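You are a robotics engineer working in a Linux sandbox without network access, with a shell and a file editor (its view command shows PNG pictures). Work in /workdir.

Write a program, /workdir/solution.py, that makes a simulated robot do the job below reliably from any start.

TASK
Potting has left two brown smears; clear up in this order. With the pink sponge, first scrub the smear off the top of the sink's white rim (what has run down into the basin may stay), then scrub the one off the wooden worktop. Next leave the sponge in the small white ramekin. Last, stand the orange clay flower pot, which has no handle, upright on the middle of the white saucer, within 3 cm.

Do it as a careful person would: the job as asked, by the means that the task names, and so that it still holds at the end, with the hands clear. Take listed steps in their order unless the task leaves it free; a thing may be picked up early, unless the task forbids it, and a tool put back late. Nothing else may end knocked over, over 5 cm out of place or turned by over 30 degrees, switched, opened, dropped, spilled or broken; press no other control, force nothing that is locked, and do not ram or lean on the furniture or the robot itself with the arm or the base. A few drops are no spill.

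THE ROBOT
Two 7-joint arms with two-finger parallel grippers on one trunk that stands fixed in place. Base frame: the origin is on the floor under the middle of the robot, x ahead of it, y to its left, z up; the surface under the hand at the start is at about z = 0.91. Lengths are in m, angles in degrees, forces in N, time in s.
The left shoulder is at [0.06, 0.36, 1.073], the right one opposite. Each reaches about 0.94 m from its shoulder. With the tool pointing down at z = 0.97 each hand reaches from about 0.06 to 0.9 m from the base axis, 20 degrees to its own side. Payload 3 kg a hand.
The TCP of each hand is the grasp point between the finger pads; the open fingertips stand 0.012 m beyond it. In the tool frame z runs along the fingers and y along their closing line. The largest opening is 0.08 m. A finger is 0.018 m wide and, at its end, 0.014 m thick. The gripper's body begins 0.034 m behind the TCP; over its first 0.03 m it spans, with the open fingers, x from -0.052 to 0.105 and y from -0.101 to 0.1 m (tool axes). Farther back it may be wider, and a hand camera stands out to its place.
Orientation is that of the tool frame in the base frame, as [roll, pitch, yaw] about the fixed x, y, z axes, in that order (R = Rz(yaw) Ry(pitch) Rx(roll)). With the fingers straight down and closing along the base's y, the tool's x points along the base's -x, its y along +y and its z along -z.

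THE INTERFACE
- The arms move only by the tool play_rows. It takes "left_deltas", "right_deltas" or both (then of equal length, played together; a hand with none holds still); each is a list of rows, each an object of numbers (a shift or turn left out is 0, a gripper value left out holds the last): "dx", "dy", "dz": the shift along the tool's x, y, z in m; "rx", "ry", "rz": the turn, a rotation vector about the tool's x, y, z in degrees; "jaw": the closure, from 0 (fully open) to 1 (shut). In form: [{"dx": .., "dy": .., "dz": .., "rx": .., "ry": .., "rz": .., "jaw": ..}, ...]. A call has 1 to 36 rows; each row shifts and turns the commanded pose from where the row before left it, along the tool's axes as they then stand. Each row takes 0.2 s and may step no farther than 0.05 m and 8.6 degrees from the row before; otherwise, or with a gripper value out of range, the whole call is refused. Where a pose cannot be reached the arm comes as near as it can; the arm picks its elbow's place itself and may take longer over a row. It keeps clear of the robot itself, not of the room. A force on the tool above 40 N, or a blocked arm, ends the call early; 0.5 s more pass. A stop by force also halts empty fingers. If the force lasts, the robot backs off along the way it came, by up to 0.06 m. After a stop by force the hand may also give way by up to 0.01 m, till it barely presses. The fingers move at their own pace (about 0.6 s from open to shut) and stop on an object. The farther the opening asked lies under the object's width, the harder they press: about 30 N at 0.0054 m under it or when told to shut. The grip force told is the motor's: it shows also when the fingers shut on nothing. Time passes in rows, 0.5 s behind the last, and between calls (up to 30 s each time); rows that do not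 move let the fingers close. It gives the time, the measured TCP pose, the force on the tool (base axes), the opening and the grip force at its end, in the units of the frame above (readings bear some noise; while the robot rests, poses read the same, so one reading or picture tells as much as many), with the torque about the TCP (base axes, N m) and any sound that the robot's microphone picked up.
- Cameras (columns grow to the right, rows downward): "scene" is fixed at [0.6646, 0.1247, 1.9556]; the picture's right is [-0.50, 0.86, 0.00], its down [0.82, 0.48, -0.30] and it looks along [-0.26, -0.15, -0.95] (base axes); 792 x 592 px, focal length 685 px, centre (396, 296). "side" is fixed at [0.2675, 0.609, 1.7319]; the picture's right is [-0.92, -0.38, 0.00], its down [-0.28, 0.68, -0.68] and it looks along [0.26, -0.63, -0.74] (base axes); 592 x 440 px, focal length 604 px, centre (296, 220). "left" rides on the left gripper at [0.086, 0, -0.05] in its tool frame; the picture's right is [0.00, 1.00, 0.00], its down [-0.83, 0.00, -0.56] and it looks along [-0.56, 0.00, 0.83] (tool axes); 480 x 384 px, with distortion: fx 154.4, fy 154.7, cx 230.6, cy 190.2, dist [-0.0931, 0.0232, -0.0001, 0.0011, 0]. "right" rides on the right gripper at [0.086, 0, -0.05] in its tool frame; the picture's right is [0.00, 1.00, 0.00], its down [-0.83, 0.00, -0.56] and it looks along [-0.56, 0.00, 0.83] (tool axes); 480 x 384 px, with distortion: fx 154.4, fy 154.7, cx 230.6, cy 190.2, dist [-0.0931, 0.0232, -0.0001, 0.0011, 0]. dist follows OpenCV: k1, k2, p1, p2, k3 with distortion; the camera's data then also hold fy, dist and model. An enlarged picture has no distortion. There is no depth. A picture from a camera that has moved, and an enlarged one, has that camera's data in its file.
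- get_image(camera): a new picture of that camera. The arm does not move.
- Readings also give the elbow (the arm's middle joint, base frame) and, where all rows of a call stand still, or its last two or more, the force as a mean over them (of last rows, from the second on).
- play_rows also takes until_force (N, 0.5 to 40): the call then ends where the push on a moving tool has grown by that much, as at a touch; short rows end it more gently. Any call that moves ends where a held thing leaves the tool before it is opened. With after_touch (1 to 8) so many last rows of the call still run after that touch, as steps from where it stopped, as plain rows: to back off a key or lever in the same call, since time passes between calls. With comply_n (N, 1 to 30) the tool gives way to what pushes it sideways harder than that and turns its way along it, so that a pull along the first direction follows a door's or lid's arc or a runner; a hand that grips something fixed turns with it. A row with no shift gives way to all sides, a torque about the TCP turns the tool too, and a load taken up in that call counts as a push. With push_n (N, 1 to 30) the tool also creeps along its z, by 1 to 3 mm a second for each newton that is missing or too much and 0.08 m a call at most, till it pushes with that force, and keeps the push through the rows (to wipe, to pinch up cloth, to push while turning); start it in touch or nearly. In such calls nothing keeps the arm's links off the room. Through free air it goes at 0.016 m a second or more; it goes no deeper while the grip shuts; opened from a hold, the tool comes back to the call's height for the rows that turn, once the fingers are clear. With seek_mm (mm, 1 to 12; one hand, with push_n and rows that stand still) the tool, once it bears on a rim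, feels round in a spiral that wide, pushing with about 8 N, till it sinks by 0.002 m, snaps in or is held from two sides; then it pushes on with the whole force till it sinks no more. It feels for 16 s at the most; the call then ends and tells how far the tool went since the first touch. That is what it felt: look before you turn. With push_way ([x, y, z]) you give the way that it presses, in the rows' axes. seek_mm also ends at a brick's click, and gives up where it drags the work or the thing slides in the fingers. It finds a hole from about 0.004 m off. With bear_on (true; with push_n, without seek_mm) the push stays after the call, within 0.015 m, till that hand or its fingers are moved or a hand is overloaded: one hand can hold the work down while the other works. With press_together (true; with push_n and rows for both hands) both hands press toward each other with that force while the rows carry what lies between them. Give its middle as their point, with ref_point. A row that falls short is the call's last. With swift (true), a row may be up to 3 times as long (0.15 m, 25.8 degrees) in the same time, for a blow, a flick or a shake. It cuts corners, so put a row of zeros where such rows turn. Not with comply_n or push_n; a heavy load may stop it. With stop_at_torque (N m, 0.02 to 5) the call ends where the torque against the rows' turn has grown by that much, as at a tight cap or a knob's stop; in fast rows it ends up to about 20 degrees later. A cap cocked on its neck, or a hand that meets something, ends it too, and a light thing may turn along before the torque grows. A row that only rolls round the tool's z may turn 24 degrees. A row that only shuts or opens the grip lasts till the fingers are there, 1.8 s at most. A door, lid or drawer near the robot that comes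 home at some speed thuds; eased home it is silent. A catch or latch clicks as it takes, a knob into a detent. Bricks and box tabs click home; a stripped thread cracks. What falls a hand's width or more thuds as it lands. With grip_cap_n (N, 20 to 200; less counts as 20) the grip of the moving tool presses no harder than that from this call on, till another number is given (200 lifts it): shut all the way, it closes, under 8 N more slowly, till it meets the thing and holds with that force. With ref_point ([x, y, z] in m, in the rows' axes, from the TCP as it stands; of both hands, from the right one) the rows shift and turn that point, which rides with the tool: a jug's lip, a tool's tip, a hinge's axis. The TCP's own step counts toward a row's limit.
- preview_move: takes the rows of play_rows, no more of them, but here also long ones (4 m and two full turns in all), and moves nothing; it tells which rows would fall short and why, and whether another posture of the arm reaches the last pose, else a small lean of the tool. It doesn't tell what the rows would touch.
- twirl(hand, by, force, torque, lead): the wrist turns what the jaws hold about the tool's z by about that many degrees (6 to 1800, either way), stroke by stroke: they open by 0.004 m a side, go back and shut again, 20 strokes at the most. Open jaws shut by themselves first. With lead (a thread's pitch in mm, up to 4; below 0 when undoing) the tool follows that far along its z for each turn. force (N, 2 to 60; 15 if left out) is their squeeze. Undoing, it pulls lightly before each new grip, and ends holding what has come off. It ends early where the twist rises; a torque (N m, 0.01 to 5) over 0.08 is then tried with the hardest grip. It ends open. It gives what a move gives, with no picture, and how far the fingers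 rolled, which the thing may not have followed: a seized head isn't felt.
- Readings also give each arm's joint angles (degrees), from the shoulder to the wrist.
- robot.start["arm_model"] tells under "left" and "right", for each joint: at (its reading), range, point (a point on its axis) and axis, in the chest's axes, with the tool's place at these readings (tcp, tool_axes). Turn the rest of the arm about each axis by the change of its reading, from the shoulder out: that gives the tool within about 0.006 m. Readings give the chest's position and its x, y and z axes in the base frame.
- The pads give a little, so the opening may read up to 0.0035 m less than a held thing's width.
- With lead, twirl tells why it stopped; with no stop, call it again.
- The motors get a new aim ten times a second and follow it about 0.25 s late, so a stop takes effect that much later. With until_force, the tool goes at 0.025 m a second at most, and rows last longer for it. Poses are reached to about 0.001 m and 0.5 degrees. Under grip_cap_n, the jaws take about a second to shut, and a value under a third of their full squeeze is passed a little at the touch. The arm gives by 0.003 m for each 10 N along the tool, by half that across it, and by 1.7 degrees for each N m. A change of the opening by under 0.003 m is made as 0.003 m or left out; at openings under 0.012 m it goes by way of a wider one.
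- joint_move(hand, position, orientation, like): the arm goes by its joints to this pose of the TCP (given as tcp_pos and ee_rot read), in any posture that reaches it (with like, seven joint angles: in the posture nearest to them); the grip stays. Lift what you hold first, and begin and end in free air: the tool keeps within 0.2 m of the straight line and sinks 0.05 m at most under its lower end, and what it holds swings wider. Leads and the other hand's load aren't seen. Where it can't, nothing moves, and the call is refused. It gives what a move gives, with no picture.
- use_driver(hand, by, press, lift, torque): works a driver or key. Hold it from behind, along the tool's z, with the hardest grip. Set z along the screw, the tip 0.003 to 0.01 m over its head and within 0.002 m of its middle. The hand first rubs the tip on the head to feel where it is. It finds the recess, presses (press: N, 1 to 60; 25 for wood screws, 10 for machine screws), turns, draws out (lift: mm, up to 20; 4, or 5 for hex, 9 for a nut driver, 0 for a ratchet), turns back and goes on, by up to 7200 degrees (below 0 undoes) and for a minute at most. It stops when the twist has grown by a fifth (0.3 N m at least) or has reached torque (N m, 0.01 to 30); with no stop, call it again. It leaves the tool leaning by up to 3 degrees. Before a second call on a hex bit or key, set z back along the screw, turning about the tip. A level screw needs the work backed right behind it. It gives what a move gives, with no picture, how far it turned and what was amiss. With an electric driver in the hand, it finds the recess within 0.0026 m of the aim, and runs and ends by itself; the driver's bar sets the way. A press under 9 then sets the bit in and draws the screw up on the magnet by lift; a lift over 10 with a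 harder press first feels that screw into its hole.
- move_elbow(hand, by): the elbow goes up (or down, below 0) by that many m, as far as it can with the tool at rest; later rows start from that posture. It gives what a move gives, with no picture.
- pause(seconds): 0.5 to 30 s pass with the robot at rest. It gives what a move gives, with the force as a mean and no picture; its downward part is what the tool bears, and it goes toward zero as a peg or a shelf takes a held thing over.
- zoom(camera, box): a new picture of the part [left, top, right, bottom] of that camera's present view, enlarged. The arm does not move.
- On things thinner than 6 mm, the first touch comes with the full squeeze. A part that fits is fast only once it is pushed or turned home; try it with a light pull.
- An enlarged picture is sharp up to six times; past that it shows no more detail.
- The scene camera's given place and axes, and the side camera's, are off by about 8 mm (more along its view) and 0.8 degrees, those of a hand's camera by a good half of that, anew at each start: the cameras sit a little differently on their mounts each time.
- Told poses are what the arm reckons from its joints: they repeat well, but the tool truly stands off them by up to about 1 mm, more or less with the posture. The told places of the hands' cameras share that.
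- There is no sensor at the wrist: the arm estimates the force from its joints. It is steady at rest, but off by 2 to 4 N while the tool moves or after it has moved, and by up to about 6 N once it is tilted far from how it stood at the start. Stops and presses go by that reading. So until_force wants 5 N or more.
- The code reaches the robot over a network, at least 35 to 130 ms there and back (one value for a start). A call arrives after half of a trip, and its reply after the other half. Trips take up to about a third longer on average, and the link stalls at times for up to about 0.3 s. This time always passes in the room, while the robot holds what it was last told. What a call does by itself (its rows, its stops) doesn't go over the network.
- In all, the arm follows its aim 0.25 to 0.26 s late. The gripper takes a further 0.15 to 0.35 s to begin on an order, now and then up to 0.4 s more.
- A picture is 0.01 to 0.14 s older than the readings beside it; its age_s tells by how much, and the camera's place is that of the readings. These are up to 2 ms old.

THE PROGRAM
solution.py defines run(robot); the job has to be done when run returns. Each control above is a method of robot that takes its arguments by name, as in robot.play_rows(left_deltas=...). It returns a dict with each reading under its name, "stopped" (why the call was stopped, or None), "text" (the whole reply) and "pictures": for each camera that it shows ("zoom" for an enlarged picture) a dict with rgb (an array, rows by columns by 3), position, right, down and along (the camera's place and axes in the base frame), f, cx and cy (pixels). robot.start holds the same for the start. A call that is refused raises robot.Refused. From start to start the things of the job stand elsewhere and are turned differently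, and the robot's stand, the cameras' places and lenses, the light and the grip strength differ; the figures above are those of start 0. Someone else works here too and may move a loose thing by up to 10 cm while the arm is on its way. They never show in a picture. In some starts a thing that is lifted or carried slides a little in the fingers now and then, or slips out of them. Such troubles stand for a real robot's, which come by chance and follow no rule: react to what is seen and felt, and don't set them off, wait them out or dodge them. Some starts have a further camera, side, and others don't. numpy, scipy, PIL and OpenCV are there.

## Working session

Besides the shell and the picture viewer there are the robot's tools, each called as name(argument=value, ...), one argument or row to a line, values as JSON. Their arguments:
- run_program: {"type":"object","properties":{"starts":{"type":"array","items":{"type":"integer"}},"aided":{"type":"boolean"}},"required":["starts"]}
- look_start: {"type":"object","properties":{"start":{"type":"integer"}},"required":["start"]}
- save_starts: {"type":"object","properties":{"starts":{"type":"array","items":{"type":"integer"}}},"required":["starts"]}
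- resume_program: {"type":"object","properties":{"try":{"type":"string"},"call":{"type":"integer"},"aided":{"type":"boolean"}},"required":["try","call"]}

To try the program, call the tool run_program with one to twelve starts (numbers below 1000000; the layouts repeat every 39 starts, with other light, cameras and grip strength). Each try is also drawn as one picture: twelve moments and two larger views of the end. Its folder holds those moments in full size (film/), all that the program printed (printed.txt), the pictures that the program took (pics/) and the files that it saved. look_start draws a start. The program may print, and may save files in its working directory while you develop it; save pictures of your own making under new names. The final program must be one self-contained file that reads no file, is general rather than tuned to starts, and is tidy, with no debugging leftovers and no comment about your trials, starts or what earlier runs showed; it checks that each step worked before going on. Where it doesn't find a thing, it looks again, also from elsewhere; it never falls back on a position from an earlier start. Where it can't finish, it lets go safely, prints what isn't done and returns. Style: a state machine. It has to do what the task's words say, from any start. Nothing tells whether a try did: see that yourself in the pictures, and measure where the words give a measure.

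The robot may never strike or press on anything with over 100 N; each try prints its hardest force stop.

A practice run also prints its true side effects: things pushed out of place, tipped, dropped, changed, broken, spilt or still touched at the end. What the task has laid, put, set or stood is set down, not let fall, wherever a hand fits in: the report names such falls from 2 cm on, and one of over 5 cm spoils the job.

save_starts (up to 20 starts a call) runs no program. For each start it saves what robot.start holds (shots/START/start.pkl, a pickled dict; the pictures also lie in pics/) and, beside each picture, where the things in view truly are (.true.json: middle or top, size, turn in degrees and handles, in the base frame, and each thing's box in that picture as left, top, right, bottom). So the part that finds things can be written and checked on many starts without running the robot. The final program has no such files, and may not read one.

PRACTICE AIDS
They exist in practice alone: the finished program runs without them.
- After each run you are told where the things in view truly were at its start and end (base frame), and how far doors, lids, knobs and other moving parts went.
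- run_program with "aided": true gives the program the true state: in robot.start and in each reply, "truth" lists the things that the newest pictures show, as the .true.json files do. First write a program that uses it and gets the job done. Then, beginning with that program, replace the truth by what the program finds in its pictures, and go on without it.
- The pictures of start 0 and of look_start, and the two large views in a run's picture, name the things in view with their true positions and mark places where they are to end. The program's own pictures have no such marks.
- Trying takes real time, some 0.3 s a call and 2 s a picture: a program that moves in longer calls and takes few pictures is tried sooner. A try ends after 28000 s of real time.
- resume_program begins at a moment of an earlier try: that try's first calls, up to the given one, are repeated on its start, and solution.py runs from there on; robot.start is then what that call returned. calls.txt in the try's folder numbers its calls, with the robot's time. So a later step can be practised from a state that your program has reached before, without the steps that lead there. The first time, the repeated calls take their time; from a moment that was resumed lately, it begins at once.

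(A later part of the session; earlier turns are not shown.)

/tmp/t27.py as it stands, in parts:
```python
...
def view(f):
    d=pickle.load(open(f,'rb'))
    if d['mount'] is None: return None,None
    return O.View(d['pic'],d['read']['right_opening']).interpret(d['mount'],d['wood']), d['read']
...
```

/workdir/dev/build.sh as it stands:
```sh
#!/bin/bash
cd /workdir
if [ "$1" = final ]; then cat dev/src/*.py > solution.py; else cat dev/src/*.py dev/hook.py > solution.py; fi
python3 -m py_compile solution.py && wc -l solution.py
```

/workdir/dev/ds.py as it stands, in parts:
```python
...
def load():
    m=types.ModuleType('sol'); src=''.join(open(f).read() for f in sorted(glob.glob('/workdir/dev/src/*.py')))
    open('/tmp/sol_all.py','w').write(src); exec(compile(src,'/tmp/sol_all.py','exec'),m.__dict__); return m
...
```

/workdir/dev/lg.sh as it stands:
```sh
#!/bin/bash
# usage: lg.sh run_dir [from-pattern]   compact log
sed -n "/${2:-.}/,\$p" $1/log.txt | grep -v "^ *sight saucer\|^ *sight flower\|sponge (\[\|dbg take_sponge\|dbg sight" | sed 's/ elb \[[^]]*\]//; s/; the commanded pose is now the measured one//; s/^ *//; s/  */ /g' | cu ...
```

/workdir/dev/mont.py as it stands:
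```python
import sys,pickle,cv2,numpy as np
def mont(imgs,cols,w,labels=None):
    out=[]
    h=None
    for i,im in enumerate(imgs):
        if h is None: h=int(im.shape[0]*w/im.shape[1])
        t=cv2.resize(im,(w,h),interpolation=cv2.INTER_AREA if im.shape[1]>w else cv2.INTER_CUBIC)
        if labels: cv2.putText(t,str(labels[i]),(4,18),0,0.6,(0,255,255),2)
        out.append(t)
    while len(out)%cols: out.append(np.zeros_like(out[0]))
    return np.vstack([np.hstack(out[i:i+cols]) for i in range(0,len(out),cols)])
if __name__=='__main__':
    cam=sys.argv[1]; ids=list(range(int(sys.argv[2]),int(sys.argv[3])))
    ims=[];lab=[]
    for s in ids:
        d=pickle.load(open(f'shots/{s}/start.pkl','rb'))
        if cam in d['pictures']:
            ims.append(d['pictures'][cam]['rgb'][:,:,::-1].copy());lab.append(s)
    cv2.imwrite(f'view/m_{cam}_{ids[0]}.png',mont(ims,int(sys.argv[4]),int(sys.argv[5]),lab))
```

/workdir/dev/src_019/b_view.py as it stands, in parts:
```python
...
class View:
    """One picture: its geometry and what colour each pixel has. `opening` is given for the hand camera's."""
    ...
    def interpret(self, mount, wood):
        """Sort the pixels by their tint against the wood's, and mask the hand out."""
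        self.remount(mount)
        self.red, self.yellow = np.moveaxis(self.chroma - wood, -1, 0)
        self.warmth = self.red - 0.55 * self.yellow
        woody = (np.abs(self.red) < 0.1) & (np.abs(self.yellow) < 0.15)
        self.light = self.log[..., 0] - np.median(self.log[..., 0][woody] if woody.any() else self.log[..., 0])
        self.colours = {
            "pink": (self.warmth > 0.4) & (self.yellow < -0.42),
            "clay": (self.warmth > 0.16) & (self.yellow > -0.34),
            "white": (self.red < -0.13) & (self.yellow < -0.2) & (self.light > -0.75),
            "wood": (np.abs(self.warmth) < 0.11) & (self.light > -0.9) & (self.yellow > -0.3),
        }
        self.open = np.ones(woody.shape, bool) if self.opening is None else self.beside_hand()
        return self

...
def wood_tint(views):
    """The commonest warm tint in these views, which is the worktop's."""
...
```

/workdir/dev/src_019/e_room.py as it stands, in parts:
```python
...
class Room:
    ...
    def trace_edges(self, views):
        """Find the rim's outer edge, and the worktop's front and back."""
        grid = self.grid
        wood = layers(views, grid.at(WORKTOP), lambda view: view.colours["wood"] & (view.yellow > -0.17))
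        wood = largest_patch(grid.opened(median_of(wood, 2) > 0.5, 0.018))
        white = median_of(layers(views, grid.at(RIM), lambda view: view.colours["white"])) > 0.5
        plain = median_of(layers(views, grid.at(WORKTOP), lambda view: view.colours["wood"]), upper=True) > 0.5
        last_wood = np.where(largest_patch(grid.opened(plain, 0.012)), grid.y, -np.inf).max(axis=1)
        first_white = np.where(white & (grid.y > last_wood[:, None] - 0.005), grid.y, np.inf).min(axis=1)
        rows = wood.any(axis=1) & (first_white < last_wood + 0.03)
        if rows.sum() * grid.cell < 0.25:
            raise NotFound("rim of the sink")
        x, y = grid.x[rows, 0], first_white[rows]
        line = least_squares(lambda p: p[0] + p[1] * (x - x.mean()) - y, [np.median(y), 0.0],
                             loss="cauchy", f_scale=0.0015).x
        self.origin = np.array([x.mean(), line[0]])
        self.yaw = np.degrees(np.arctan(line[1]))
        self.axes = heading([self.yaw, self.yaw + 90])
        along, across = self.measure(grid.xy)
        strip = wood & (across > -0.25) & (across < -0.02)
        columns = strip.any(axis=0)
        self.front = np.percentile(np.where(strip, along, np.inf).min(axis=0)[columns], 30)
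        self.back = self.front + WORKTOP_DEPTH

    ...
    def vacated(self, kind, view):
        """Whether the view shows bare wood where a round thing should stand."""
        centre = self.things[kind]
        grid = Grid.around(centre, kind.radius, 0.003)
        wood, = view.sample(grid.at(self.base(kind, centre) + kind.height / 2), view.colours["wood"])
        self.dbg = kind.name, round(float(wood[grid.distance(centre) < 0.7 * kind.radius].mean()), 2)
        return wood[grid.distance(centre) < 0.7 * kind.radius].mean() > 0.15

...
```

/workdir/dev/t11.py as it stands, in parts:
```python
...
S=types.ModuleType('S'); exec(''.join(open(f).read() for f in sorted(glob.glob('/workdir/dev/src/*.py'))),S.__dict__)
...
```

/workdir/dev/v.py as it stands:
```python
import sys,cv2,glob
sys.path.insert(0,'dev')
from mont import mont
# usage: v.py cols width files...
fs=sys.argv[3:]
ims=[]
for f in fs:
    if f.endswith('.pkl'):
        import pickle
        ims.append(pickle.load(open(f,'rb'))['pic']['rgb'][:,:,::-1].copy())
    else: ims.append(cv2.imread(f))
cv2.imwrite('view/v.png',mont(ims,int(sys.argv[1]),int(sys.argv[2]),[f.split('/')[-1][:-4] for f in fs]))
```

```bash
cd /workdir; d=runs/022_start69; head -3 $d/calls.txt; awk '$0 ~ /scene/' $d/calls.txt | head -0; grep -n "16[34]\.\|19[56]\." $d/calls.txt | cut -c1-120; python3 dev/v.py 2 700 $d/pics/138_scene.png $d/pics/139_scene.png $d/pics/166_scene.png $d/pics/168_scene.png
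```

```text
1 3.9 s play_rows
2 4.7 s play_rows
3 7.0 s play_rows
117:117 164.2 s play_rows
118:118 164.3 s get_image
119:119 164.4 s get_image
152:152 196.0 s play_rows
153:153 196.0 s get_image
154:154 196.1 s get_image
```

View /workdir/view/v.png

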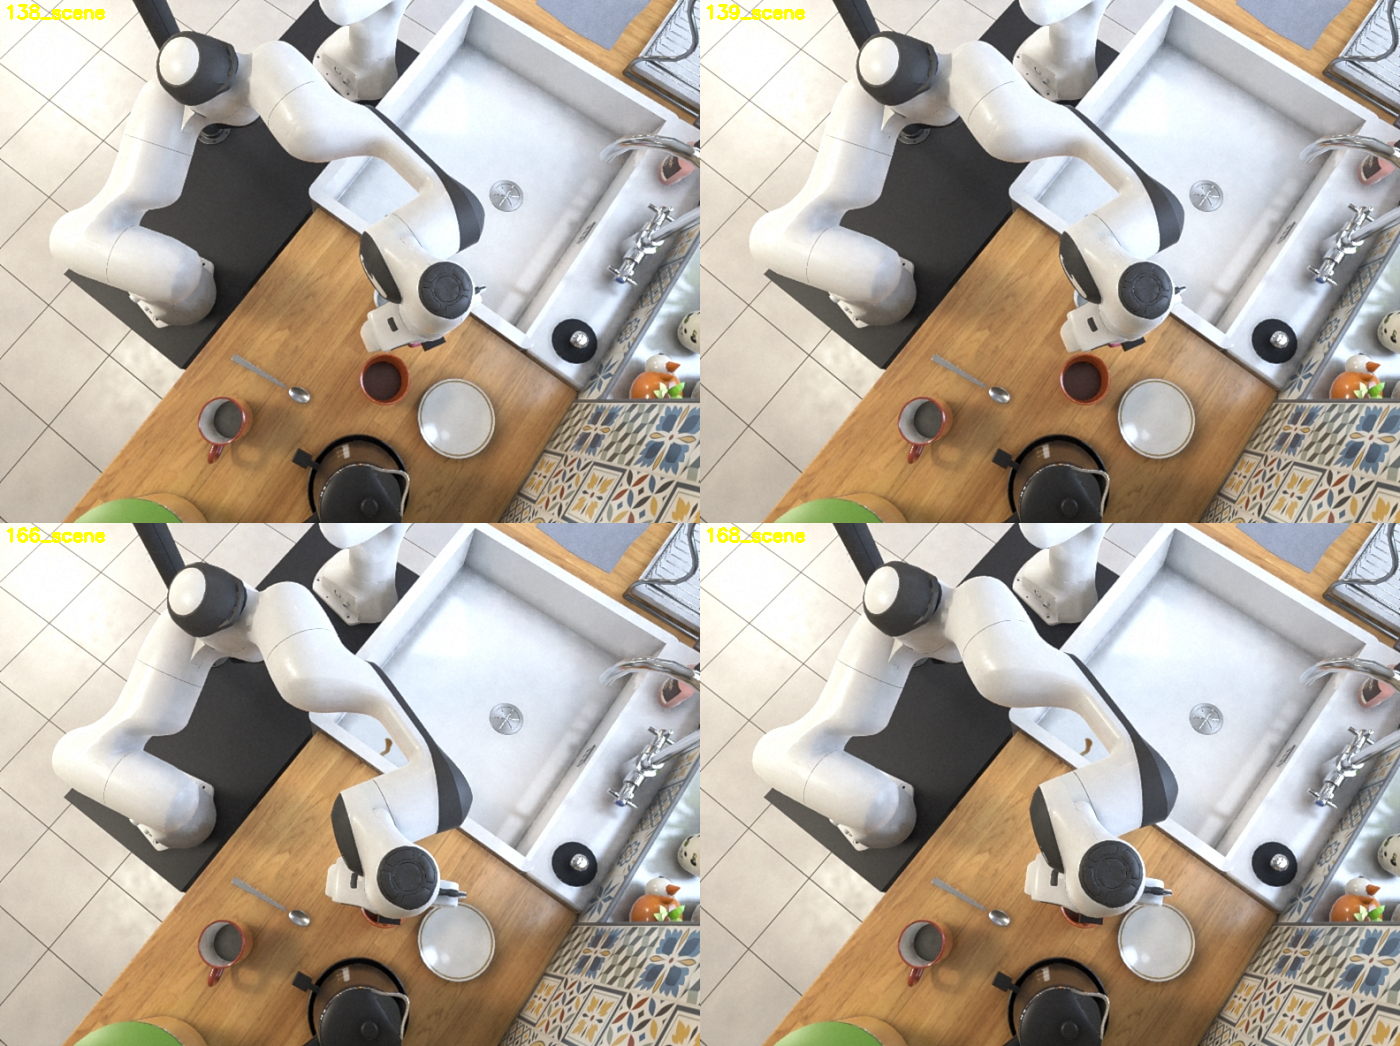

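```bash
cd /workdir; cat dev/t11.py; cat > dev/t25.py <<'E'
import sys,json,cv2,numpy as np
sys.path.insert(0,'dev')
from t11 import S
def pic(f):
    j=json.load(open(f[:-4]+'.json')); j['rgb']=cv2.imread(f)[:,:,::-1].copy(); return j
ims=[]
for f in sys.argv[1:]:
    d=f.rsplit('/',1)[0]
    wood=S.wood_tint([S.View(pic(d+'/000_scene.png'))])
    p=pic(f); v=S.View(p).interpret(np.zeros(6),wood)
    im=p['rgb'][:,:,::-1].copy()
    im[v.colours['wood']]=(255,0,0); im[v.colours['wood']&(v.yellow>-0.17)]=(0,255,0)
    ims.append(cv2.resize(im,(640,478)))
while len(ims)%2: ims.append(ims[0]*0)
cv2.imwrite('view/v.png',np.vstack([np.hstack(ims[i:i+2]) for i in range(0,len(ims),2)]))
E
d=runs/022_start69; python3 dev/t25.py $d/pics/138_scene.png $d/pics/168_scene.png runs/022_start65/pics/$(ls runs/022_start65/pics | grep scene.png | sed -n 10p) runs/020_start45/pics/$(ls runs/020_start45/pics | grep scene.png | sed -n 14p)
```

```text
import sys,glob,pickle,numpy as np,types,os
S=types.ModuleType('S'); exec(''.join(open(f).read() for f in sorted(glob.glob('/workdir/dev/src/*.py'))),S.__dict__)
def view(f):
    d=pickle.load(open(f,'rb'))
    if d['mount'] is None: return None,None
    return S.View(d['pic'],d['read']['right_opening']).interpret(d['mount'],d['wood']), d['read']
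if __name__=='__main__':
  rng=np.random.default_rng(0)
  for d in sorted(glob.glob('/workdir/runs/01[12]_*')):
    out=[]
    for f in sorted(glob.glob(d+'/v*.pkl')):
        v,r=view(f)
        if v is None: continue
        T={t['name']:np.array(t['centre']) for t in r['truth']}
        if 'ramekin' not in T or T['ramekin'][2]>.934 or S.distance(T['ramekin'],r['right_tcp_pos'])>.01 or r['right_tcp_pos'][2]<.965: continue
        c,sh=S.fit_round([v],S.RAMEKIN,T['ramekin'][:2])
        wrong=[]
        for k in range(12):
            n=T['ramekin'][:2]+S.heading(k*30)*rng.uniform(.012,.06); c2,s2=S.fit_round([v],S.RAMEKIN,n)
            wrong.append(s2*(S.distance(c2,n)<.004))
        out.append('z%d %.2f e%.1f w%.2f'%(r['right_tcp_pos'][2]*1000-900,sh,S.distance(c,T['ramekin'])*1000,max(wrong)))
    print(d[-7:],' | '.join(out[:5]))
```

View /workdir/view/v.png

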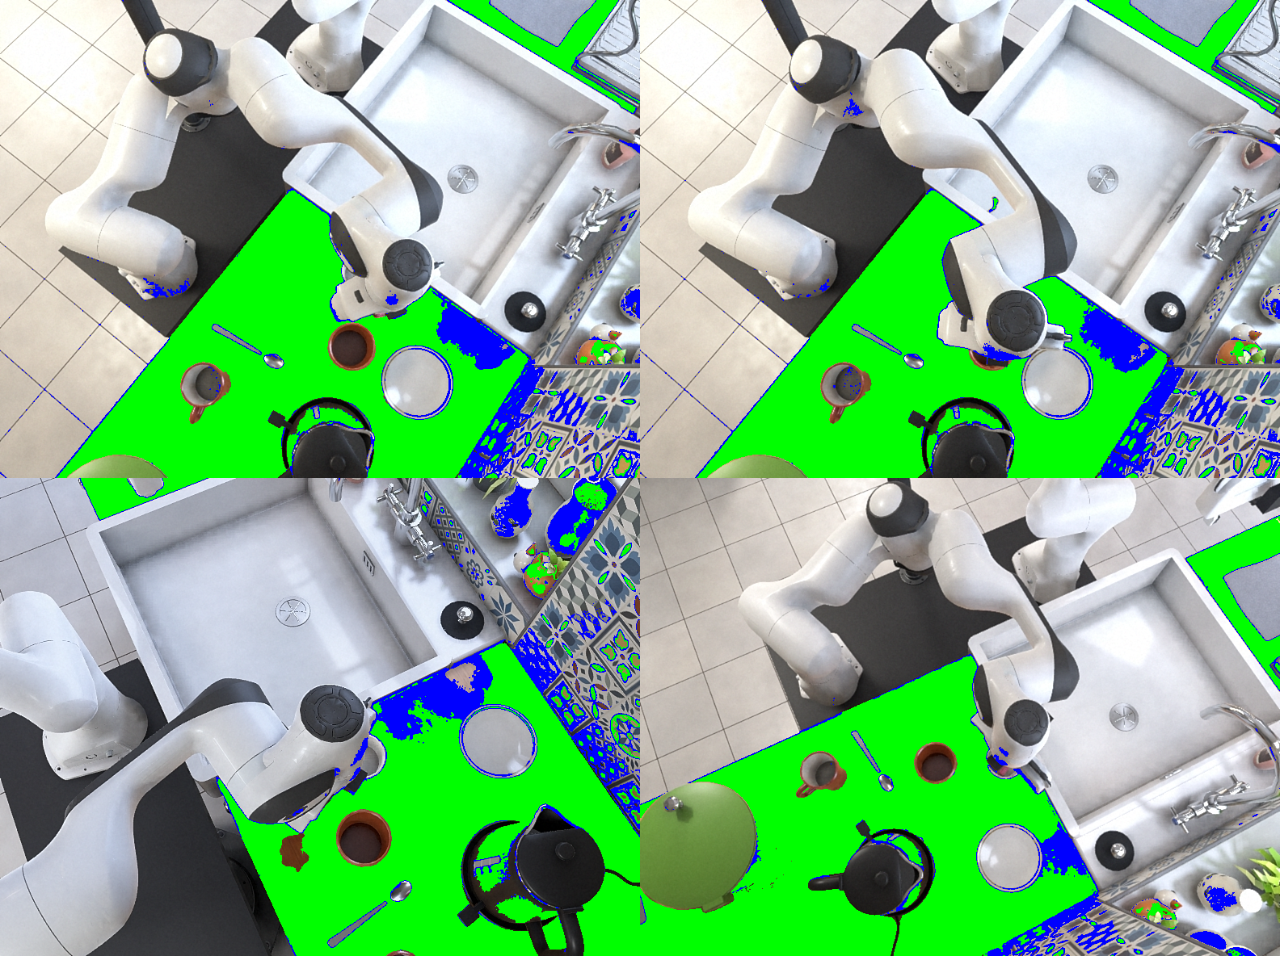

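```bash
cd /workdir; python3 - <<'E'
import sys; sys.path.insert(0,'/workdir/dev'); from ed import *
sub('b_view.py','''        }
        self.open =''','''        }
        self.colours["rich wood"] = self.colours["wood"] & (self.yellow > -0.17)
        self.open =''')
sub('e_room.py','''lambda view: view.colours["wood"] & (view.yellow > -0.17))''','''lambda view: view.colours["rich wood"])''')
sub('e_room.py','''kind.height / 2), view.colours["wood"])''','''kind.height / 2), view.colours["rich wood"])''')
E
cat dev/fault.py dev/mkfault.py
```

```text
# ---- fault injection (dev only)
_F = {}
def _arm_faults(robot):
    key = '%.3f %.3f' % tuple(robot.start['right_tcp_pos'][:2])
    _F['list'] = [dict(f) for f in _FAULTS.get(key, [])]; _log('faults', _F['list'])
_state = [None]
_pr = print
def print(*a):
    if a and a[0] in State.__members__: _state[0] = a[0]
    _pr(*a)
_play3 = Arm.play
def _play4(self, rows, **o):
    j = _J[0]
    for f in _F.get('list', []):
        if f['what'] != 'drop' or f.get('done') or f['state'] != _state[0] or self.side != 'right' or 'dx' not in rows[0]: continue
        f['n'] = f.get('n', 0) + 1
        if f['n'] < f.get('call', 1): continue
        if 'near' in f:
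            P = self.read('tcp_pos').copy(); A = self.axes; hit = None
            foot = j.load.points.reshape(3, -1, 3).mean(axis=1)[0]
            for i, r in enumerate(rows):
                P = P + A @ [r['dx'], r['dy'], r['dz']]; A = A @ Rotation.from_rotvec([r['rx'], r['ry'], r['rz']], degrees=True).as_matrix()
                if distance(P + A @ foot, j.room.things[SAUCER]) < f['near']: hit = i; break
            if hit is None: continue
            f['at'] = (hit + 1.01) / len(rows)
        f['done'] = True
        if f['what'] == 'drop':
            k = max(1, int(len(rows) * f['at'])); _play3(self, rows[:k], **o)
            jaw = 1.0 if self.opening < .016 else 1 - SPONGE_SQUEEZED / .08
            self.reply = self.robot.play_rows(right_deltas=[{'jaw': .6 if jaw == 1 else .2}, {}, {}, {}] + [{'dz': -f.get('up', .008) / 2}] * 2)
            self.reply = self.robot.play_rows(right_deltas=[{'jaw': jaw}, {}, {}])
            _log('   FAULT drop', self.pose, self.opening, self.read('grip_force'))
            return 'stopped in row %d (right hand): the held thing left the tool' % k
    return _play3(self, rows, **o)
Arm.play = _play4
for _name in [s.name for s in State if s.name not in ('FINISH', 'RECOVER')]:
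    def _wrap(name, inner):
        def outer(self):
            for f in _F.get('list', []):
                if f['what'] == 'belief' and f['state'] == name and not f.get('done'):
                    f['done'] = True; k = dict(pot=POT, saucer=SAUCER, ramekin=RAMEKIN)[f['kind']]
                    self.room.things[k] = self.room.things[k] + f['by']; _log('   FAULT belief', f)
            return inner(self)
        return outer
    setattr(Job, _name.lower(), _wrap(_name, getattr(Job, _name.lower())))
Job.__dict__
_run0 = run
def run(robot):
    _arm_faults(robot); _run0(robot)
# usage: python3 dev/mkfault.py "{start: [fault,...]}"  -> appends the fault hook to solution.py
import sys,pickle
F=eval(sys.argv[1]); M={}
for s,fs in F.items():
    d=pickle.load(open('/workdir/shots/%d/start.pkl'%s,'rb')); M['%.3f %.3f'%tuple(d['right_tcp_pos'][:2])]=fs
assert len(M)==len(F)
open('/workdir/solution.py','a').write('\n_FAULTS = %r\n'%M+open('/workdir/dev/fault.py').read())
```

```bash
cd /workdir; dev/build.sh; python3 dev/mkfault.py "{11:[dict(what='drop',state='STAND_POT',near=.07)], 2:[dict(what='drop',state='STAND_POT',near=.075)], 15:[dict(what='drop',state='STAND_POT',near=.1)], 6:[dict(what='drop',state='STAND_POT',near=.05)], 19:[dict(what='belief',state='STAND_POT',kind='saucer',by=[-.07,.05])], 16:[dict(what='drop',state='SCRUB_RIM',call=3,at=.5,up=.03)], 20:[dict(what='drop',state='LEAVE_SPONGE',call=1,at=.75,up=.02)], 22:[dict(what='drop',state='SCRUB_WORKTOP',call=1,at=.15,up=.02)]}"; python3 -m py_compile solution.py
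```

```text
1553 solution.py
```

run_program(
  starts=[11,2,15,6,19,16,20,22],
  aided=true,
)

```text
start 11: the program ran to its end; ended at 251 s after 219 calls; force stops 0; side effects: none; picture: runs/023_start11/film.png
truly, at the start (base frame, m): pink sponge middle [0.43, -0.02, 0.923]; ramekin middle [0.521, -0.052, 0.933], turned -172.0 degrees; flower pot middle [0.53, -0.17, 0.95], turned -90.0 degrees; saucer middle [0.75, -0.118, 0.92], turned 74.0 degrees; kettle lid middle [0.655, -0.337, 1.125], turned to -0.0 degrees (shut 0.0, open 82.0); kettle middle [0.645, -0.363, 1.024], turned -110.0 degrees; kettle switch middle [0.546, -0.352, 0.948], turned to 0.0 degrees (shut 0.0, open 14.0); kettle plug middle [0.871, -0.45, 1.114], turned -90.0 degrees; kettle socket switch middle [0.879, -0.476, 1.149], turned to 9.0 degrees (shut -9.0, open 9.0); kettle base middle [0.656, -0.333, 0.921], turned -110.0 degrees; tap spout middle [0.762, 0.345, 1.175], turned to 0.0 degrees (shut -50.0, open 50.0); red mug middle [0.406, -0.398, 0.956], turned -70.0 degrees; kettle cord middle [0.837, -0.431, 0.963]; long spoon middle [0.41, -0.28, 0.913], turned -82.0 degrees; sugar canister lid middle [0.79, -0.61, 1.055], turned -90.0 degrees; salad spinner lid middle [0.438, -0.64, 1.051], turned to -0.0 degrees (shut 0.0, open 100.0)
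truly, at the end (base frame, m): pink sponge middle [0.522, -0.054, 0.935]; ramekin middle [0.522, -0.053, 0.933], turned -173.0 degrees; flower pot middle [0.751, -0.121, 0.959], turned -90.0 degrees; saucer middle [0.75, -0.121, 0.92], turned 70.0 degrees; kettle lid middle [0.655, -0.337, 1.125], turned to -0.0 degrees (shut 0.0, open 82.0); long spoon middle [0.41, -0.28, 0.913], turned -82.0 degrees; red mug middle [0.406, -0.398, 0.956], turned -70.0 degrees; kettle switch middle [0.546, -0.352, 0.948], turned to 0.0 degrees (shut 0.0, open 14.0); kettle middle [0.645, -0.363, 1.024], turned -110.0 degrees; kettle base middle [0.656, -0.333, 0.921], turned -110.0 degrees
truly, parts that move: kettle lid turns from 0 (shut) to 82 (open) degrees: -0 at the start, -0 to -0 on the way, -0 at the end; kettle switch turns from 0 (shut) to 14 (open) degrees: 0 at the start, 0 to 0 on the way, 0 at the end; kettle socket switch turns from -9 (shut) to 9 (open) degrees: 9 at the start, 9 to 9 on the way, 9 at the end; tap spout turns from -50 (shut) to 50 (open) degrees: 0 at the start, 0 to 0 on the way, 0 at the end; salad spinner lid turns from 0 (shut) to 100 (open) degrees: -0 at the start, -0 to -0 on the way, -0 at the end; cold tap turns from 0 (shut) to 90 (open) degrees: 0 at the start, 0 to 0 on the way, 0 at the end
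done ['POT', 'RIM', 'SPONGE', 'WORKTOP'] visits {'TAKE_SPONGE': 2, 'FIND_POT': 3, 'TAKE_POT': 7, 'STAND_POT': 2, 'RECOVER': 3} cpu 11

start 2: the program ran to its end; ended at 237 s after 185 calls; force stops 0; side effects: none; picture: runs/023_start2/film.png
truly, at the start (base frame, m): pink sponge middle [0.38, -0.02, 0.923]; ramekin middle [0.456, -0.063, 0.933], turned 177.0 degrees; flower pot middle [0.48, -0.17, 0.95], turned -90.0 degrees; saucer middle [0.694, -0.041, 0.92], turned -168.0 degrees; kettle lid middle [0.605, -0.337, 1.125], turned to -0.0 degrees (shut 0.0, open 82.0); kettle middle [0.595, -0.363, 1.024], turned -110.0 degrees; kettle plug middle [0.821, -0.45, 1.114], turned -90.0 degrees; kettle switch middle [0.496, -0.352, 0.948], turned to 0.0 degrees (shut 0.0, open 14.0); kettle socket switch middle [0.829, -0.476, 1.149], turned to 9.0 degrees (shut -9.0, open 9.0); kettle base middle [0.606, -0.333, 0.921], turned -110.0 degrees; kettle cord middle [0.787, -0.431, 0.963]; sugar canister lid middle [0.74, -0.61, 1.055], turned -90.0 degrees; tap spout middle [0.712, 0.345, 1.175], turned to 0.0 degrees (shut -50.0, open 50.0); red mug middle [0.356, -0.398, 0.956], turned -70.0 degrees; long spoon middle [0.36, -0.28, 0.913], turned -82.0 degrees; sugar canister middle [0.74, -0.61, 0.975], turned -90.0 degrees
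truly, at the end (base frame, m): pink sponge middle [0.457, -0.062, 0.934]; ramekin middle [0.456, -0.061, 0.933], turned 177.0 degrees; flower pot middle [0.695, -0.05, 0.959], turned -102.0 degrees; saucer middle [0.695, -0.05, 0.92], turned -179.0 degrees; kettle lid middle [0.605, -0.337, 1.125], turned to -0.0 degrees (shut 0.0, open 82.0); long spoon middle [0.36, -0.28, 0.913], turned -82.0 degrees; kettle switch middle [0.496, -0.352, 0.948], turned to 0.0 degrees (shut 0.0, open 14.0); red mug middle [0.356, -0.398, 0.956], turned -70.0 degrees; kettle middle [0.595, -0.363, 1.024], turned -110.0 degrees; kettle base middle [0.606, -0.333, 0.921], turned -110.0 degrees; tap spout middle [0.712, 0.345, 1.175], turned to 0.0 degrees (shut -50.0, open 50.0)
truly, parts that move: kettle lid turns from 0 (shut) to 82 (open) degrees: -0 at the start, -0 to -0 on the way, -0 at the end; kettle switch turns from 0 (shut) to 14 (open) degrees: 0 at the start, 0 to 0 on the way, 0 at the end; kettle socket switch turns from -9 (shut) to 9 (open) degrees: 9 at the start, 9 to 9 on the way, 9 at the end; tap spout turns from -50 (shut) to 50 (open) degrees: 0 at the start, 0 to 0 on the way, 0 at the end; salad spinner lid turns from 0 (shut) to 100 (open) degrees: -0 at the start, -0 to -0 on the way, -0 at the end; cold tap turns from 0 (shut) to 90 (open) degrees: 0 at the start, 0 to 0 on the way, 0 at the end
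done ['POT', 'RIM', 'SPONGE', 'WORKTOP'] visits {'TAKE_SPONGE': 2, 'FIND_POT': 2, 'TAKE_POT': 3, 'STAND_POT': 2, 'RECOVER': 2} cpu 9

start 15: the program ran to its end; ended at 220 s after 189 calls; force stops 0; side effects: none; picture: runs/023_start15/film.png
truly, at the start (base frame, m): pink sponge middle [0.38, -0.07, 0.923]; ramekin middle [0.598, -0.088, 0.933], turned -111.0 degrees; flower pot middle [0.412, -0.243, 0.95], turned -172.0 degrees; saucer middle [0.766, -0.111, 0.92], turned -55.0 degrees; tap spout middle [0.712, 0.295, 1.175], turned to 0.0 degrees (shut -50.0, open 50.0); kettle lid middle [0.605, -0.387, 1.125], turned to -0.0 degrees (shut 0.0, open 82.0); cold tap middle [0.78, 0.224, 0.97], turned to 0.0 degrees (shut 0.0, open 90.0); kettle middle [0.595, -0.413, 1.024], turned -110.0 degrees; kettle switch middle [0.496, -0.402, 0.948], turned to 0.0 degrees (shut 0.0, open 14.0); red mug middle [0.356, -0.448, 0.956], turned -70.0 degrees; sink plug middle [0.78, 0.07, 0.947], turned -90.0 degrees; long spoon middle [0.36, -0.33, 0.913], turned -82.0 degrees; fox planter middle [0.893, 0.037, 1.068], turned -90.0 degrees; vinegar cruet middle [0.913, 0.17, 1.085], turned -90.0 degrees; hot tap middle [0.78, 0.366, 0.97], turned to 0.0 degrees (shut 0.0, open 90.0); kettle base middle [0.606, -0.383, 0.921], turned -110.0 degrees
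truly, at the end (base frame, m): pink sponge middle [0.598, -0.088, 0.934]; ramekin middle [0.598, -0.087, 0.933], turned -111.0 degrees; flower pot middle [0.767, -0.112, 0.959], turned -166.0 degrees; saucer middle [0.768, -0.112, 0.92], turned -58.0 degrees; kettle lid middle [0.605, -0.387, 1.125], turned to -0.0 degrees (shut 0.0, open 82.0); long spoon middle [0.36, -0.33, 0.913], turned -82.0 degrees; kettle switch middle [0.496, -0.402, 0.948], turned to 0.0 degrees (shut 0.0, open 14.0); red mug middle [0.356, -0.448, 0.956], turned -70.0 degrees; kettle middle [0.595, -0.413, 1.024], turned -110.0 degrees; kettle base middle [0.606, -0.383, 0.921], turned -110.0 degrees; tap spout middle [0.712, 0.295, 1.175], turned to 0.0 degrees (shut -50.0, open 50.0)
truly, parts that move: tap spout turns from -50 (shut) to 50 (open) degrees: 0 at the start, 0 to 0 on the way, 0 at the end; kettle lid turns from 0 (shut) to 82 (open) degrees: -0 at the start, -0 to -0 on the way, -0 at the end; cold tap turns from 0 (shut) to 90 (open) degrees: 0 at the start, 0 to 0 on the way, 0 at the end; kettle switch turns from 0 (shut) to 14 (open) degrees: 0 at the start, 0 to 0 on the way, 0 at the end; hot tap turns from 0 (shut) to 90 (open) degrees: 0 at the start, 0 to 0 on the way, 0 at the end; salad spinner lid turns from 0 (shut) to 100 (open) degrees: -0 at the start, -0 to -0 on the way, -0 at the end; salad spinner basket turns from 0 (shut) to 360 (open) degrees: -0 at the start, -0 to -0 on the way, -0 at the end
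done ['POT', 'RIM', 'SPONGE', 'WORKTOP'] visits {'FIND_POT': 3, 'TAKE_POT': 5, 'STAND_POT': 2, 'RECOVER': 3} cpu 10

start 6: the program ran to its end; ended at 221 s after 164 calls; force stops 0; side effects: none; picture: runs/023_start6/film.png
truly, at the start (base frame, m): pink sponge middle [0.38, -0.07, 0.923]; ramekin middle [0.5, -0.056, 0.933], turned -125.0 degrees; flower pot middle [0.443, -0.2, 0.95], turned -86.0 degrees; saucer middle [0.692, -0.142, 0.92], turned -82.0 degrees; kettle lid middle [0.605, -0.387, 1.125], turned to -0.0 degrees (shut 0.0, open 82.0); tap spout middle [0.712, 0.295, 1.175], turned to 0.0 degrees (shut -50.0, open 50.0); kettle middle [0.595, -0.413, 1.024], turned -110.0 degrees; kettle switch middle [0.496, -0.402, 0.948], turned to 0.0 degrees (shut 0.0, open 14.0); red mug middle [0.356, -0.447, 0.956], turned -70.0 degrees; long spoon middle [0.36, -0.33, 0.913], turned -82.0 degrees; kettle base middle [0.606, -0.383, 0.921], turned -110.0 degrees; sink plug middle [0.78, 0.07, 0.947], turned -90.0 degrees; fox planter middle [0.893, 0.037, 1.068], turned -90.0 degrees; cold tap middle [0.78, 0.224, 0.97], turned to 0.0 degrees (shut 0.0, open 90.0); vinegar cruet middle [0.913, 0.17, 1.085], turned -90.0 degrees; salad spinner lid middle [0.389, -0.69, 1.051], turned to -0.0 degrees (shut 0.0, open 100.0)
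truly, at the end (base frame, m): pink sponge middle [0.5, -0.057, 0.933]; ramekin middle [0.5, -0.056, 0.933], turned -125.0 degrees; flower pot middle [0.693, -0.142, 0.959], turned -92.0 degrees; saucer middle [0.692, -0.143, 0.92], turned -83.0 degrees; kettle lid middle [0.605, -0.387, 1.125], turned to -0.0 degrees (shut 0.0, open 82.0); long spoon middle [0.36, -0.33, 0.913], turned -82.0 degrees; kettle switch middle [0.496, -0.402, 0.948], turned to 0.0 degrees (shut 0.0, open 14.0); red mug middle [0.356, -0.447, 0.956], turned -70.0 degrees; kettle middle [0.595, -0.413, 1.024], turned -110.0 degrees; kettle base middle [0.606, -0.383, 0.921], turned -110.0 degrees; tap spout middle [0.712, 0.295, 1.175], turned to 0.0 degrees (shut -50.0, open 50.0)
truly, parts that move: kettle lid turns from 0 (shut) to 82 (open) degrees: -0 at the start, -0 to -0 on the way, -0 at the end; tap spout turns from -50 (shut) to 50 (open) degrees: 0 at the start, 0 to 0 on the way, 0 at the end; kettle switch turns from 0 (shut) to 14 (open) degrees: 0 at the start, 0 to 0 on the way, 0 at the end; cold tap turns from 0 (shut) to 90 (open) degrees: 0 at the start, 0 to 0 on the way, 0 at the end; salad spinner lid turns from 0 (shut) to 100 (open) degrees: -0 at the start, -0 to -0 on the way, -0 at the end; kettle socket switch turns from -9 (shut) to 9 (open) degrees: 9 at the start, 9 to 9 on the way, 9 at the end
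done ['POT', 'RIM', 'SPONGE', 'WORKTOP'] visits {'FIND_POT': 2, 'TAKE_POT': 3, 'STAND_POT': 2, 'RECOVER': 2} cpu 9

start 19: the program ran to its end; ended at 192 s after 143 calls; force stops 0; side effects: none; picture: runs/023_start19/film.png
truly, at the start (base frame, m): pink sponge middle [0.38, -0.07, 0.923]; ramekin middle [0.521, -0.041, 0.933], turned 88.0 degrees; flower pot middle [0.495, -0.172, 0.95], turned 89.0 degrees; saucer middle [0.758, -0.082, 0.92], turned 118.0 degrees; kettle lid middle [0.605, -0.387, 1.125], turned to -0.0 degrees (shut 0.0, open 82.0); kettle middle [0.595, -0.413, 1.024], turned -110.0 degrees; kettle switch middle [0.496, -0.402, 0.948], turned to 0.0 degrees (shut 0.0, open 14.0); kettle plug middle [0.821, -0.5, 1.114], turned -90.0 degrees; kettle socket switch middle [0.829, -0.526, 1.149], turned to 9.0 degrees (shut -9.0, open 9.0); tap spout middle [0.712, 0.295, 1.175], turned to 0.0 degrees (shut -50.0, open 50.0); kettle base middle [0.606, -0.383, 0.921], turned -110.0 degrees; red mug middle [0.356, -0.447, 0.956], turned -70.0 degrees; kettle cord middle [0.787, -0.481, 0.963]; sugar canister lid middle [0.74, -0.66, 1.055], turned -90.0 degrees; salad spinner lid middle [0.389, -0.69, 1.051], turned to -0.0 degrees (shut 0.0, open 100.0); long spoon middle [0.36, -0.33, 0.913], turned -82.0 degrees
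truly, at the end (base frame, m): pink sponge middle [0.521, -0.041, 0.933]; ramekin middle [0.52, -0.04, 0.933], turned 89.0 degrees; flower pot middle [0.757, -0.081, 0.959], turned 68.0 degrees; saucer middle [0.758, -0.082, 0.92], turned 118.0 degrees; kettle lid middle [0.605, -0.387, 1.125], turned to -0.0 degrees (shut 0.0, open 82.0); long spoon middle [0.36, -0.33, 0.913], turned -82.0 degrees; kettle switch middle [0.496, -0.402, 0.948], turned to 0.0 degrees (shut 0.0, open 14.0); red mug middle [0.356, -0.447, 0.956], turned -70.0 degrees; kettle middle [0.595, -0.413, 1.024], turned -110.0 degrees; kettle base middle [0.606, -0.383, 0.921], turned -110.0 degrees; tap spout middle [0.712, 0.295, 1.175], turned to 0.0 degrees (shut -50.0, open 50.0)
truly, parts that move: kettle lid turns from 0 (shut) to 82 (open) degrees: -0 at the start, -0 to -0 on the way, -0 at the end; kettle switch turns from 0 (shut) to 14 (open) degrees: 0 at the start, 0 to 0 on the way, 0 at the end; kettle socket switch turns from -9 (shut) to 9 (open) degrees: 9 at the start, 9 to 9 on the way, 9 at the end; tap spout turns from -50 (shut) to 50 (open) degrees: 0 at the start, 0 to 0 on the way, 0 at the end; salad spinner lid turns from 0 (shut) to 100 (open) degrees: -0 at the start, -0 to -0 on the way, -0 at the end; cold tap turns from 0 (shut) to 90 (open) degrees: 0 at the start, 0 to 0 on the way, 0 at the end; hot tap turns from 0 (shut) to 90 (open) degrees: 0 at the start, 0 to 0 on the way, 0 at the end
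done ['POT', 'RIM', 'SPONGE', 'WORKTOP'] visits {'STAND_POT': 2} cpu 8

start 16: the program ran to its end; ended at 236 s after 174 calls; force stops 0; side effects: none; picture: runs/023_start16/film.png
truly, at the start (base frame, m): pink sponge middle [0.53, -0.07, 0.923]; ramekin middle [0.668, -0.051, 0.933], turned 147.0 degrees; flower pot middle [0.648, -0.194, 0.95], turned -167.0 degrees; saucer middle [0.83, -0.096, 0.92], turned -156.0 degrees; kettle lid middle [0.755, -0.387, 1.125], turned to -0.0 degrees (shut 0.0, open 82.0); long spoon middle [0.51, -0.33, 0.913], turned -82.0 degrees; kettle switch middle [0.646, -0.402, 0.948], turned to 0.0 degrees (shut 0.0, open 14.0); red mug middle [0.506, -0.447, 0.956], turned -70.0 degrees; kettle middle [0.745, -0.413, 1.024], turned -110.0 degrees; kettle base middle [0.756, -0.383, 0.921], turned -110.0 degrees; salad spinner lid middle [0.539, -0.69, 1.051], turned to -0.0 degrees (shut 0.0, open 100.0); tap spout middle [0.862, 0.295, 1.175], turned to 0.0 degrees (shut -50.0, open 50.0)
truly, at the end (base frame, m): pink sponge middle [0.669, -0.049, 0.933]; ramekin middle [0.668, -0.048, 0.933], turned 146.0 degrees; flower pot middle [0.829, -0.095, 0.959], turned -165.0 degrees; saucer middle [0.83, -0.096, 0.92], turned -156.0 degrees; long spoon middle [0.51, -0.33, 0.913], turned -82.0 degrees; red mug middle [0.506, -0.447, 0.956], turned -70.0 degrees; kettle lid middle [0.755, -0.387, 1.125], turned to -0.0 degrees (shut 0.0, open 82.0); kettle switch middle [0.646, -0.402, 0.948], turned to 0.0 degrees (shut 0.0, open 14.0)
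truly, parts that move: kettle lid turns from 0 (shut) to 82 (open) degrees: -0 at the start, -0 to -0 on the way, -0 at the end; kettle switch turns from 0 (shut) to 14 (open) degrees: 0 at the start, 0 to 0 on the way, 0 at the end; salad spinner lid turns from 0 (shut) to 100 (open) degrees: -0 at the start, -0 to -0 on the way, -0 at the end; tap spout turns from -50 (shut) to 50 (open) degrees: 0 at the start, 0 to 0 on the way, 0 at the end; cold tap turns from 0 (shut) to 90 (open) degrees: 0 at the start, 0 to 0 on the way, 0 at the end
done ['POT', 'RIM', 'SPONGE', 'WORKTOP'] visits {'TAKE_SPONGE': 3, 'SCRUB_RIM': 2, 'RECOVER': 2} cpu 9

start 20: the program ran to its end; ended at 320 s after 269 calls; force stops 0; side effects: none; picture: runs/023_start20/film.png
truly, at the start (base frame, m): pink sponge middle [0.38, -0.07, 0.923]; ramekin middle [0.466, -0.065, 0.933], turned 174.0 degrees; flower pot middle [0.439, -0.202, 0.95], turned -9.0 degrees; saucer middle [0.71, -0.094, 0.92], turned 158.0 degrees; kettle lid middle [0.605, -0.387, 1.125], turned to -0.0 degrees (shut 0.0, open 82.0); kettle switch middle [0.496, -0.402, 0.948], turned to 0.0 degrees (shut 0.0, open 14.0); kettle middle [0.595, -0.413, 1.024], turned -110.0 degrees; long spoon middle [0.36, -0.33, 0.913], turned -82.0 degrees; red mug middle [0.356, -0.447, 0.956], turned -70.0 degrees; tap spout middle [0.712, 0.295, 1.175], turned to 0.0 degrees (shut -50.0, open 50.0); kettle base middle [0.606, -0.383, 0.921], turned -110.0 degrees; sink plug middle [0.78, 0.07, 0.947], turned -90.0 degrees; fox planter middle [0.893, 0.037, 1.068], turned -90.0 degrees; cold tap middle [0.78, 0.224, 0.97], turned to 0.0 degrees (shut 0.0, open 90.0); salad spinner lid middle [0.389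, -0.69, 1.051], turned to -0.0 degrees (shut 0.0, open 100.0); kettle plug middle [0.821, -0.5, 1.114], turned -90.0 degrees
truly, at the end (base frame, m): pink sponge middle [0.467, -0.065, 0.933]; ramekin middle [0.466, -0.064, 0.933], turned 173.0 degrees; flower pot middle [0.709, -0.094, 0.959], turned -3.0 degrees; saucer middle [0.71, -0.095, 0.92], turned 159.0 degrees; kettle lid middle [0.605, -0.387, 1.125], turned to -0.0 degrees (shut 0.0, open 82.0); long spoon middle [0.36, -0.33, 0.913], turned -82.0 degrees; kettle switch middle [0.496, -0.402, 0.948], turned to 0.0 degrees (shut 0.0, open 14.0); red mug middle [0.356, -0.447, 0.956], turned -70.0 degrees; kettle middle [0.595, -0.413, 1.024], turned -110.0 degrees; kettle base middle [0.606, -0.383, 0.921], turned -110.0 degrees; tap spout middle [0.712, 0.295, 1.175], turned to 0.0 degrees (shut -50.0, open 50.0)
truly, parts that move: kettle lid turns from 0 (shut) to 82 (open) degrees: -0 at the start, -0 to -0 on the way, -0 at the end; kettle switch turns from 0 (shut) to 14 (open) degrees: 0 at the start, 0 to 0 on the way, 0 at the end; tap spout turns from -50 (shut) to 50 (open) degrees: 0 at the start, 0 to 0 on the way, 0 at the end; cold tap turns from 0 (shut) to 90 (open) degrees: 0 at the start, 0 to 0 on the way, 0 at the end; salad spinner lid turns from 0 (shut) to 100 (open) degrees: -0 at the start, -0 to -0 on the way, -0 at the end; kettle socket switch turns from -9 (shut) to 9 (open) degrees: 9 at the start, 9 to 9 on the way, 9 at the end; hot tap turns from 0 (shut) to 90 (open) degrees: 0 at the start, 0 to 0 on the way, 0 at the end
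done ['POT', 'RIM', 'SPONGE', 'WORKTOP'] visits {'TAKE_SPONGE': 6, 'LAY_SPONGE_DOWN': 2, 'LEAVE_SPONGE': 2, 'RECOVER': 5, 'TOPPLE_SPONGE': 2, 'FIND_POT': 2, 'TAKE_POT': 2, 'CHECK_SPONGE': 2, 'STAND_POT': 2} cpu 12

start 22: the program ran to its end; ended at 193 s after 146 calls; force stops 0; side effects: none; picture: runs/023_start22/film.png
truly, at the start (base frame, m): pink sponge middle [0.38, -0.02, 0.923]; ramekin middle [0.518, -0.012, 0.933], turned -74.0 degrees; flower pot middle [0.439, -0.147, 0.95], turned -169.0 degrees; saucer middle [0.727, -0.064, 0.92], turned 141.0 degrees; kettle lid middle [0.605, -0.337, 1.125], turned to -0.0 degrees (shut 0.0, open 82.0); kettle middle [0.595, -0.363, 1.024], turned -110.0 degrees; kettle switch middle [0.496, -0.352, 0.948], turned to 0.0 degrees (shut 0.0, open 14.0); red mug middle [0.356, -0.398, 0.956], turned -70.0 degrees; long spoon middle [0.36, -0.28, 0.913], turned -82.0 degrees; tap spout middle [0.712, 0.345, 1.175], turned to 0.0 degrees (shut -50.0, open 50.0); kettle base middle [0.606, -0.333, 0.921], turned -110.0 degrees; kettle plug middle [0.821, -0.45, 1.114], turned -90.0 degrees; sink plug middle [0.78, 0.12, 0.947], turned -90.0 degrees; salad spinner lid middle [0.388, -0.64, 1.051], turned to -0.0 degrees (shut 0.0, open 100.0); cold tap middle [0.78, 0.274, 0.97], turned to 0.0 degrees (shut 0.0, open 90.0); fox planter middle [0.893, 0.087, 1.068], turned -90.0 degrees
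truly, at the end (base frame, m): pink sponge middle [0.518, -0.013, 0.934]; ramekin middle [0.517, -0.013, 0.933], turned -73.0 degrees; flower pot middle [0.726, -0.063, 0.959], turned -169.0 degrees; saucer middle [0.727, -0.064, 0.92], turned 141.0 degrees; kettle lid middle [0.605, -0.337, 1.125], turned to -0.0 degrees (shut 0.0, open 82.0); long spoon middle [0.36, -0.28, 0.913], turned -82.0 degrees; kettle switch middle [0.496, -0.352, 0.948], turned to 0.0 degrees (shut 0.0, open 14.0); red mug middle [0.356, -0.398, 0.956], turned -70.0 degrees; kettle middle [0.595, -0.363, 1.024], turned -110.0 degrees; kettle base middle [0.606, -0.333, 0.921], turned -110.0 degrees; tap spout middle [0.712, 0.345, 1.175], turned to 0.0 degrees (shut -50.0, open 50.0)
truly, parts that move: kettle lid turns from 0 (shut) to 82 (open) degrees: -0 at the start, -0 to -0 on the way, -0 at the end; kettle switch turns from 0 (shut) to 14 (open) degrees: 0 at the start, 0 to 0 on the way, 0 at the end; tap spout turns from -50 (shut) to 50 (open) degrees: 0 at the start, 0 to 0 on the way, 0 at the end; salad spinner lid turns from 0 (shut) to 100 (open) degrees: -0 at the start, -0 to -0 on the way, -0 at the end; cold tap turns from 0 (shut) to 90 (open) degrees: 0 at the start, 0 to 0 on the way, 0 at the end; kettle socket switch turns from -9 (shut) to 9 (open) degrees: 9 at the start, 9 to 9 on the way, 9 at the end; salad spinner basket turns from 0 (shut) to 360 (open) degrees: -0 at the start, -0 to -0 on the way, -0 at the end
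done ['POT', 'RIM', 'SPONGE', 'WORKTOP'] visits {'TAKE_SPONGE': 2, 'SCRUB_WORKTOP': 2, 'RECOVER': 2} cpu 9
```

```bash
cd /workdir; dev/build.sh; dev/lg.sh runs/023_start20 FAULT | grep -v "^pic.*\] *$\|dbg check_load\|dbg note_hang" | sed 's/ op [^F]*F \[[^]]*\]//' | cut -c1-150 | head -70
```

```text
1553 solution.py
FAULT drop [ 0.4222 -0.0854 1.017 -32.7 -0. ] 0.024 0.1
133.8 setback: stopped in row 27 (right hand): the held thing left the tool
133.8 RECOVER
134.6 setback: the load has slipped out
134.6 RECOVER
136.0 TAKE_SPONGE
157.7 LAY_SPONGE_DOWN
166.8 TAKE_SPONGE
171.8 TOPPLE_SPONGE
171.8 setback: there is no room for the hand
171.8 RECOVER
173.6 FIND_POT
177.8 TAKE_POT
dbg take_pot (([ 0.4388, -0.2017, 0.911 ]), np.float64(0.0026148581989415003), ([0.2379, 1.0589]), np.float64(0.49442388766255113))
dbg take_pot (([ 0.4391, -0.2021, 0.9102]), np.float64(0.0016860696099366386), ([0.2134, 0.1739]), np.float64(0.5736800469881004))
dbg take_pot (([ 0.4384, -0.203 , 0.9089]), np.float64(0.006124264360566891), ([-0.004 , 3.3765]), np.float64(0.9785056863446648))
pic 33 [0.424, -0.161, 0.992, 19.977, 21.509] er pot[0.44, -0.194, 0.961] tilt 4
188.8 SET_POT_ASIDE
pic 34 [0.461, -0.164, 0.998, 19.688, 21.901] er pot[0.478, -0.198, 0.967] tilt 3
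pic 35 [0.498, -0.166, 0.998, 20.2, 21.4] er pot[0.515, -0.2, 0.967] tilt 3
pic 36 [0.535, -0.168, 0.997, 19.636, 21.4] er pot[0.551, -0.202, 0.966] tilt 3
STOP stopped in row 14 (right hand): the force on the tool changed by as much as was asked; the commanded pose now lies on the row's line, as far alon
204.9 TAKE_SPONGE
211.0 TOPPLE_SPONGE
222.1 TAKE_SPONGE
STOP stopped in row 2 (right hand): the held thing left the tool [ 0.3715 -0.0928 0.9504 -44.2005 0.3 ] [-0.3 1.5 -0.4] 0.024 5.4
238.8 LEAVE_SPONGE
sight ramekin ([0.4669, -0.0653], 'err', [0.9, -0.3])
sight ramekin ([0.467, -0.0654], 'err', [1.0, -0.4])
sight ramekin ([0.4682, -0.0677], 'err', [1.2, -0.7])
251.3 PRESS_SPONGE_IN
sight ramekin ([0.4679, -0.0672], 'err', [0.9, -0.2])
261.0 CHECK_SPONGE
dbg vacated ('flower pot', 0.47)
262.9 setback: the flower pot has left its place
262.9 RECOVER
264.4 FIND_AGAIN
268.1 CHECK_SPONGE
sight ramekin ([0.4662, -0.0622], 'err', [0.2, 1.8])
dbg check_sponge 0.03431005988465921
270.7 FIND_POT
275.3 TAKE_POT
dbg take_pot (([ 0.489 , -0.2003, 0.9109]), np.float64(0.0013784699282573256), ([ 0.3689, -0.1744]), np.float64(0.3685783018196567))
dbg take_pot (([ 0.4896, -0.2011, 0.9104]), np.float64(0.001896438706569387), ([0.1724, 0.3155]), np.float64(0.45943270826222726))
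dbg take_pot (([ 0.4884, -0.2018, 0.909 ]), np.float64(0.006118395991065057), ([-0.0936, 3.5024]), np.float64(0.9104396966559241))
pic 56 [0.475, -0.16, 0.993, 19.94, 22.205] er pot[0.488, -0.195, 0.961] tilt 4
286.9 STAND_POT
pic 57 [0.513, -0.144, 0.998, 19.862, 22.1] er pot[0.527, -0.179, 0.967] tilt 3
pic 58 [0.562, -0.121, 1.001, 19.862, 22.5] er pot[0.574, -0.156, 0.957] tilt 3
290.3 setback: the pot has slid in the fingers
290.3 RECOVER
pic 59 [0.562, -0.12, 1.011, 19.9, 22.5] er pot[0.574, -0.156, 0.967] tilt 3
291.2 STAND_POT
pic 60 [0.589, -0.109, 1.03, 19.9, 22.5] er pot[0.601, -0.144, 0.986] tilt 3
pic 61 [0.626, -0.094, 1.031, 19.962, 22.5] er pot[0.638, -0.129, 0.987] tilt 3
pic 62 [0.663, -0.077, 1.031, 19.938, 22.4] er pot[0.675, -0.112, 0.987] tilt 4
pic 63 [0.698, -0.061, 1.032, 19.938, 22.4] er pot[0.71, -0.097, 0.988] tilt 4
pic 65 [0.699, -0.058, 1.019, 19.938, 22.4] er pot[0.71, -0.093, 0.975] tilt 4
pic 66 [0.698, -0.058, 1.014, 19.938, 22.4] er pot[0.71, -0.093, 0.97] tilt 4
STOP stopped in row 11 (right hand): the force on the tool changed by as much as was asked; the commanded pose now lies on the row's line, as far alon
307.6 CHECK_POT
pic 67 [0.71, -0.159, 1.11, -90.2, 0.2] er pot[0.709, -0.094, 0.959] tilt 1
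314.3 the pot stands 1 mm off the saucer's middle
319.6 done: scrub the smear off the sink's rim
319.6 done: scrub the smear off the worktop
319.6 done: leave the sponge in the ramekin
319.6 done: stand the flower pot on the saucer
```

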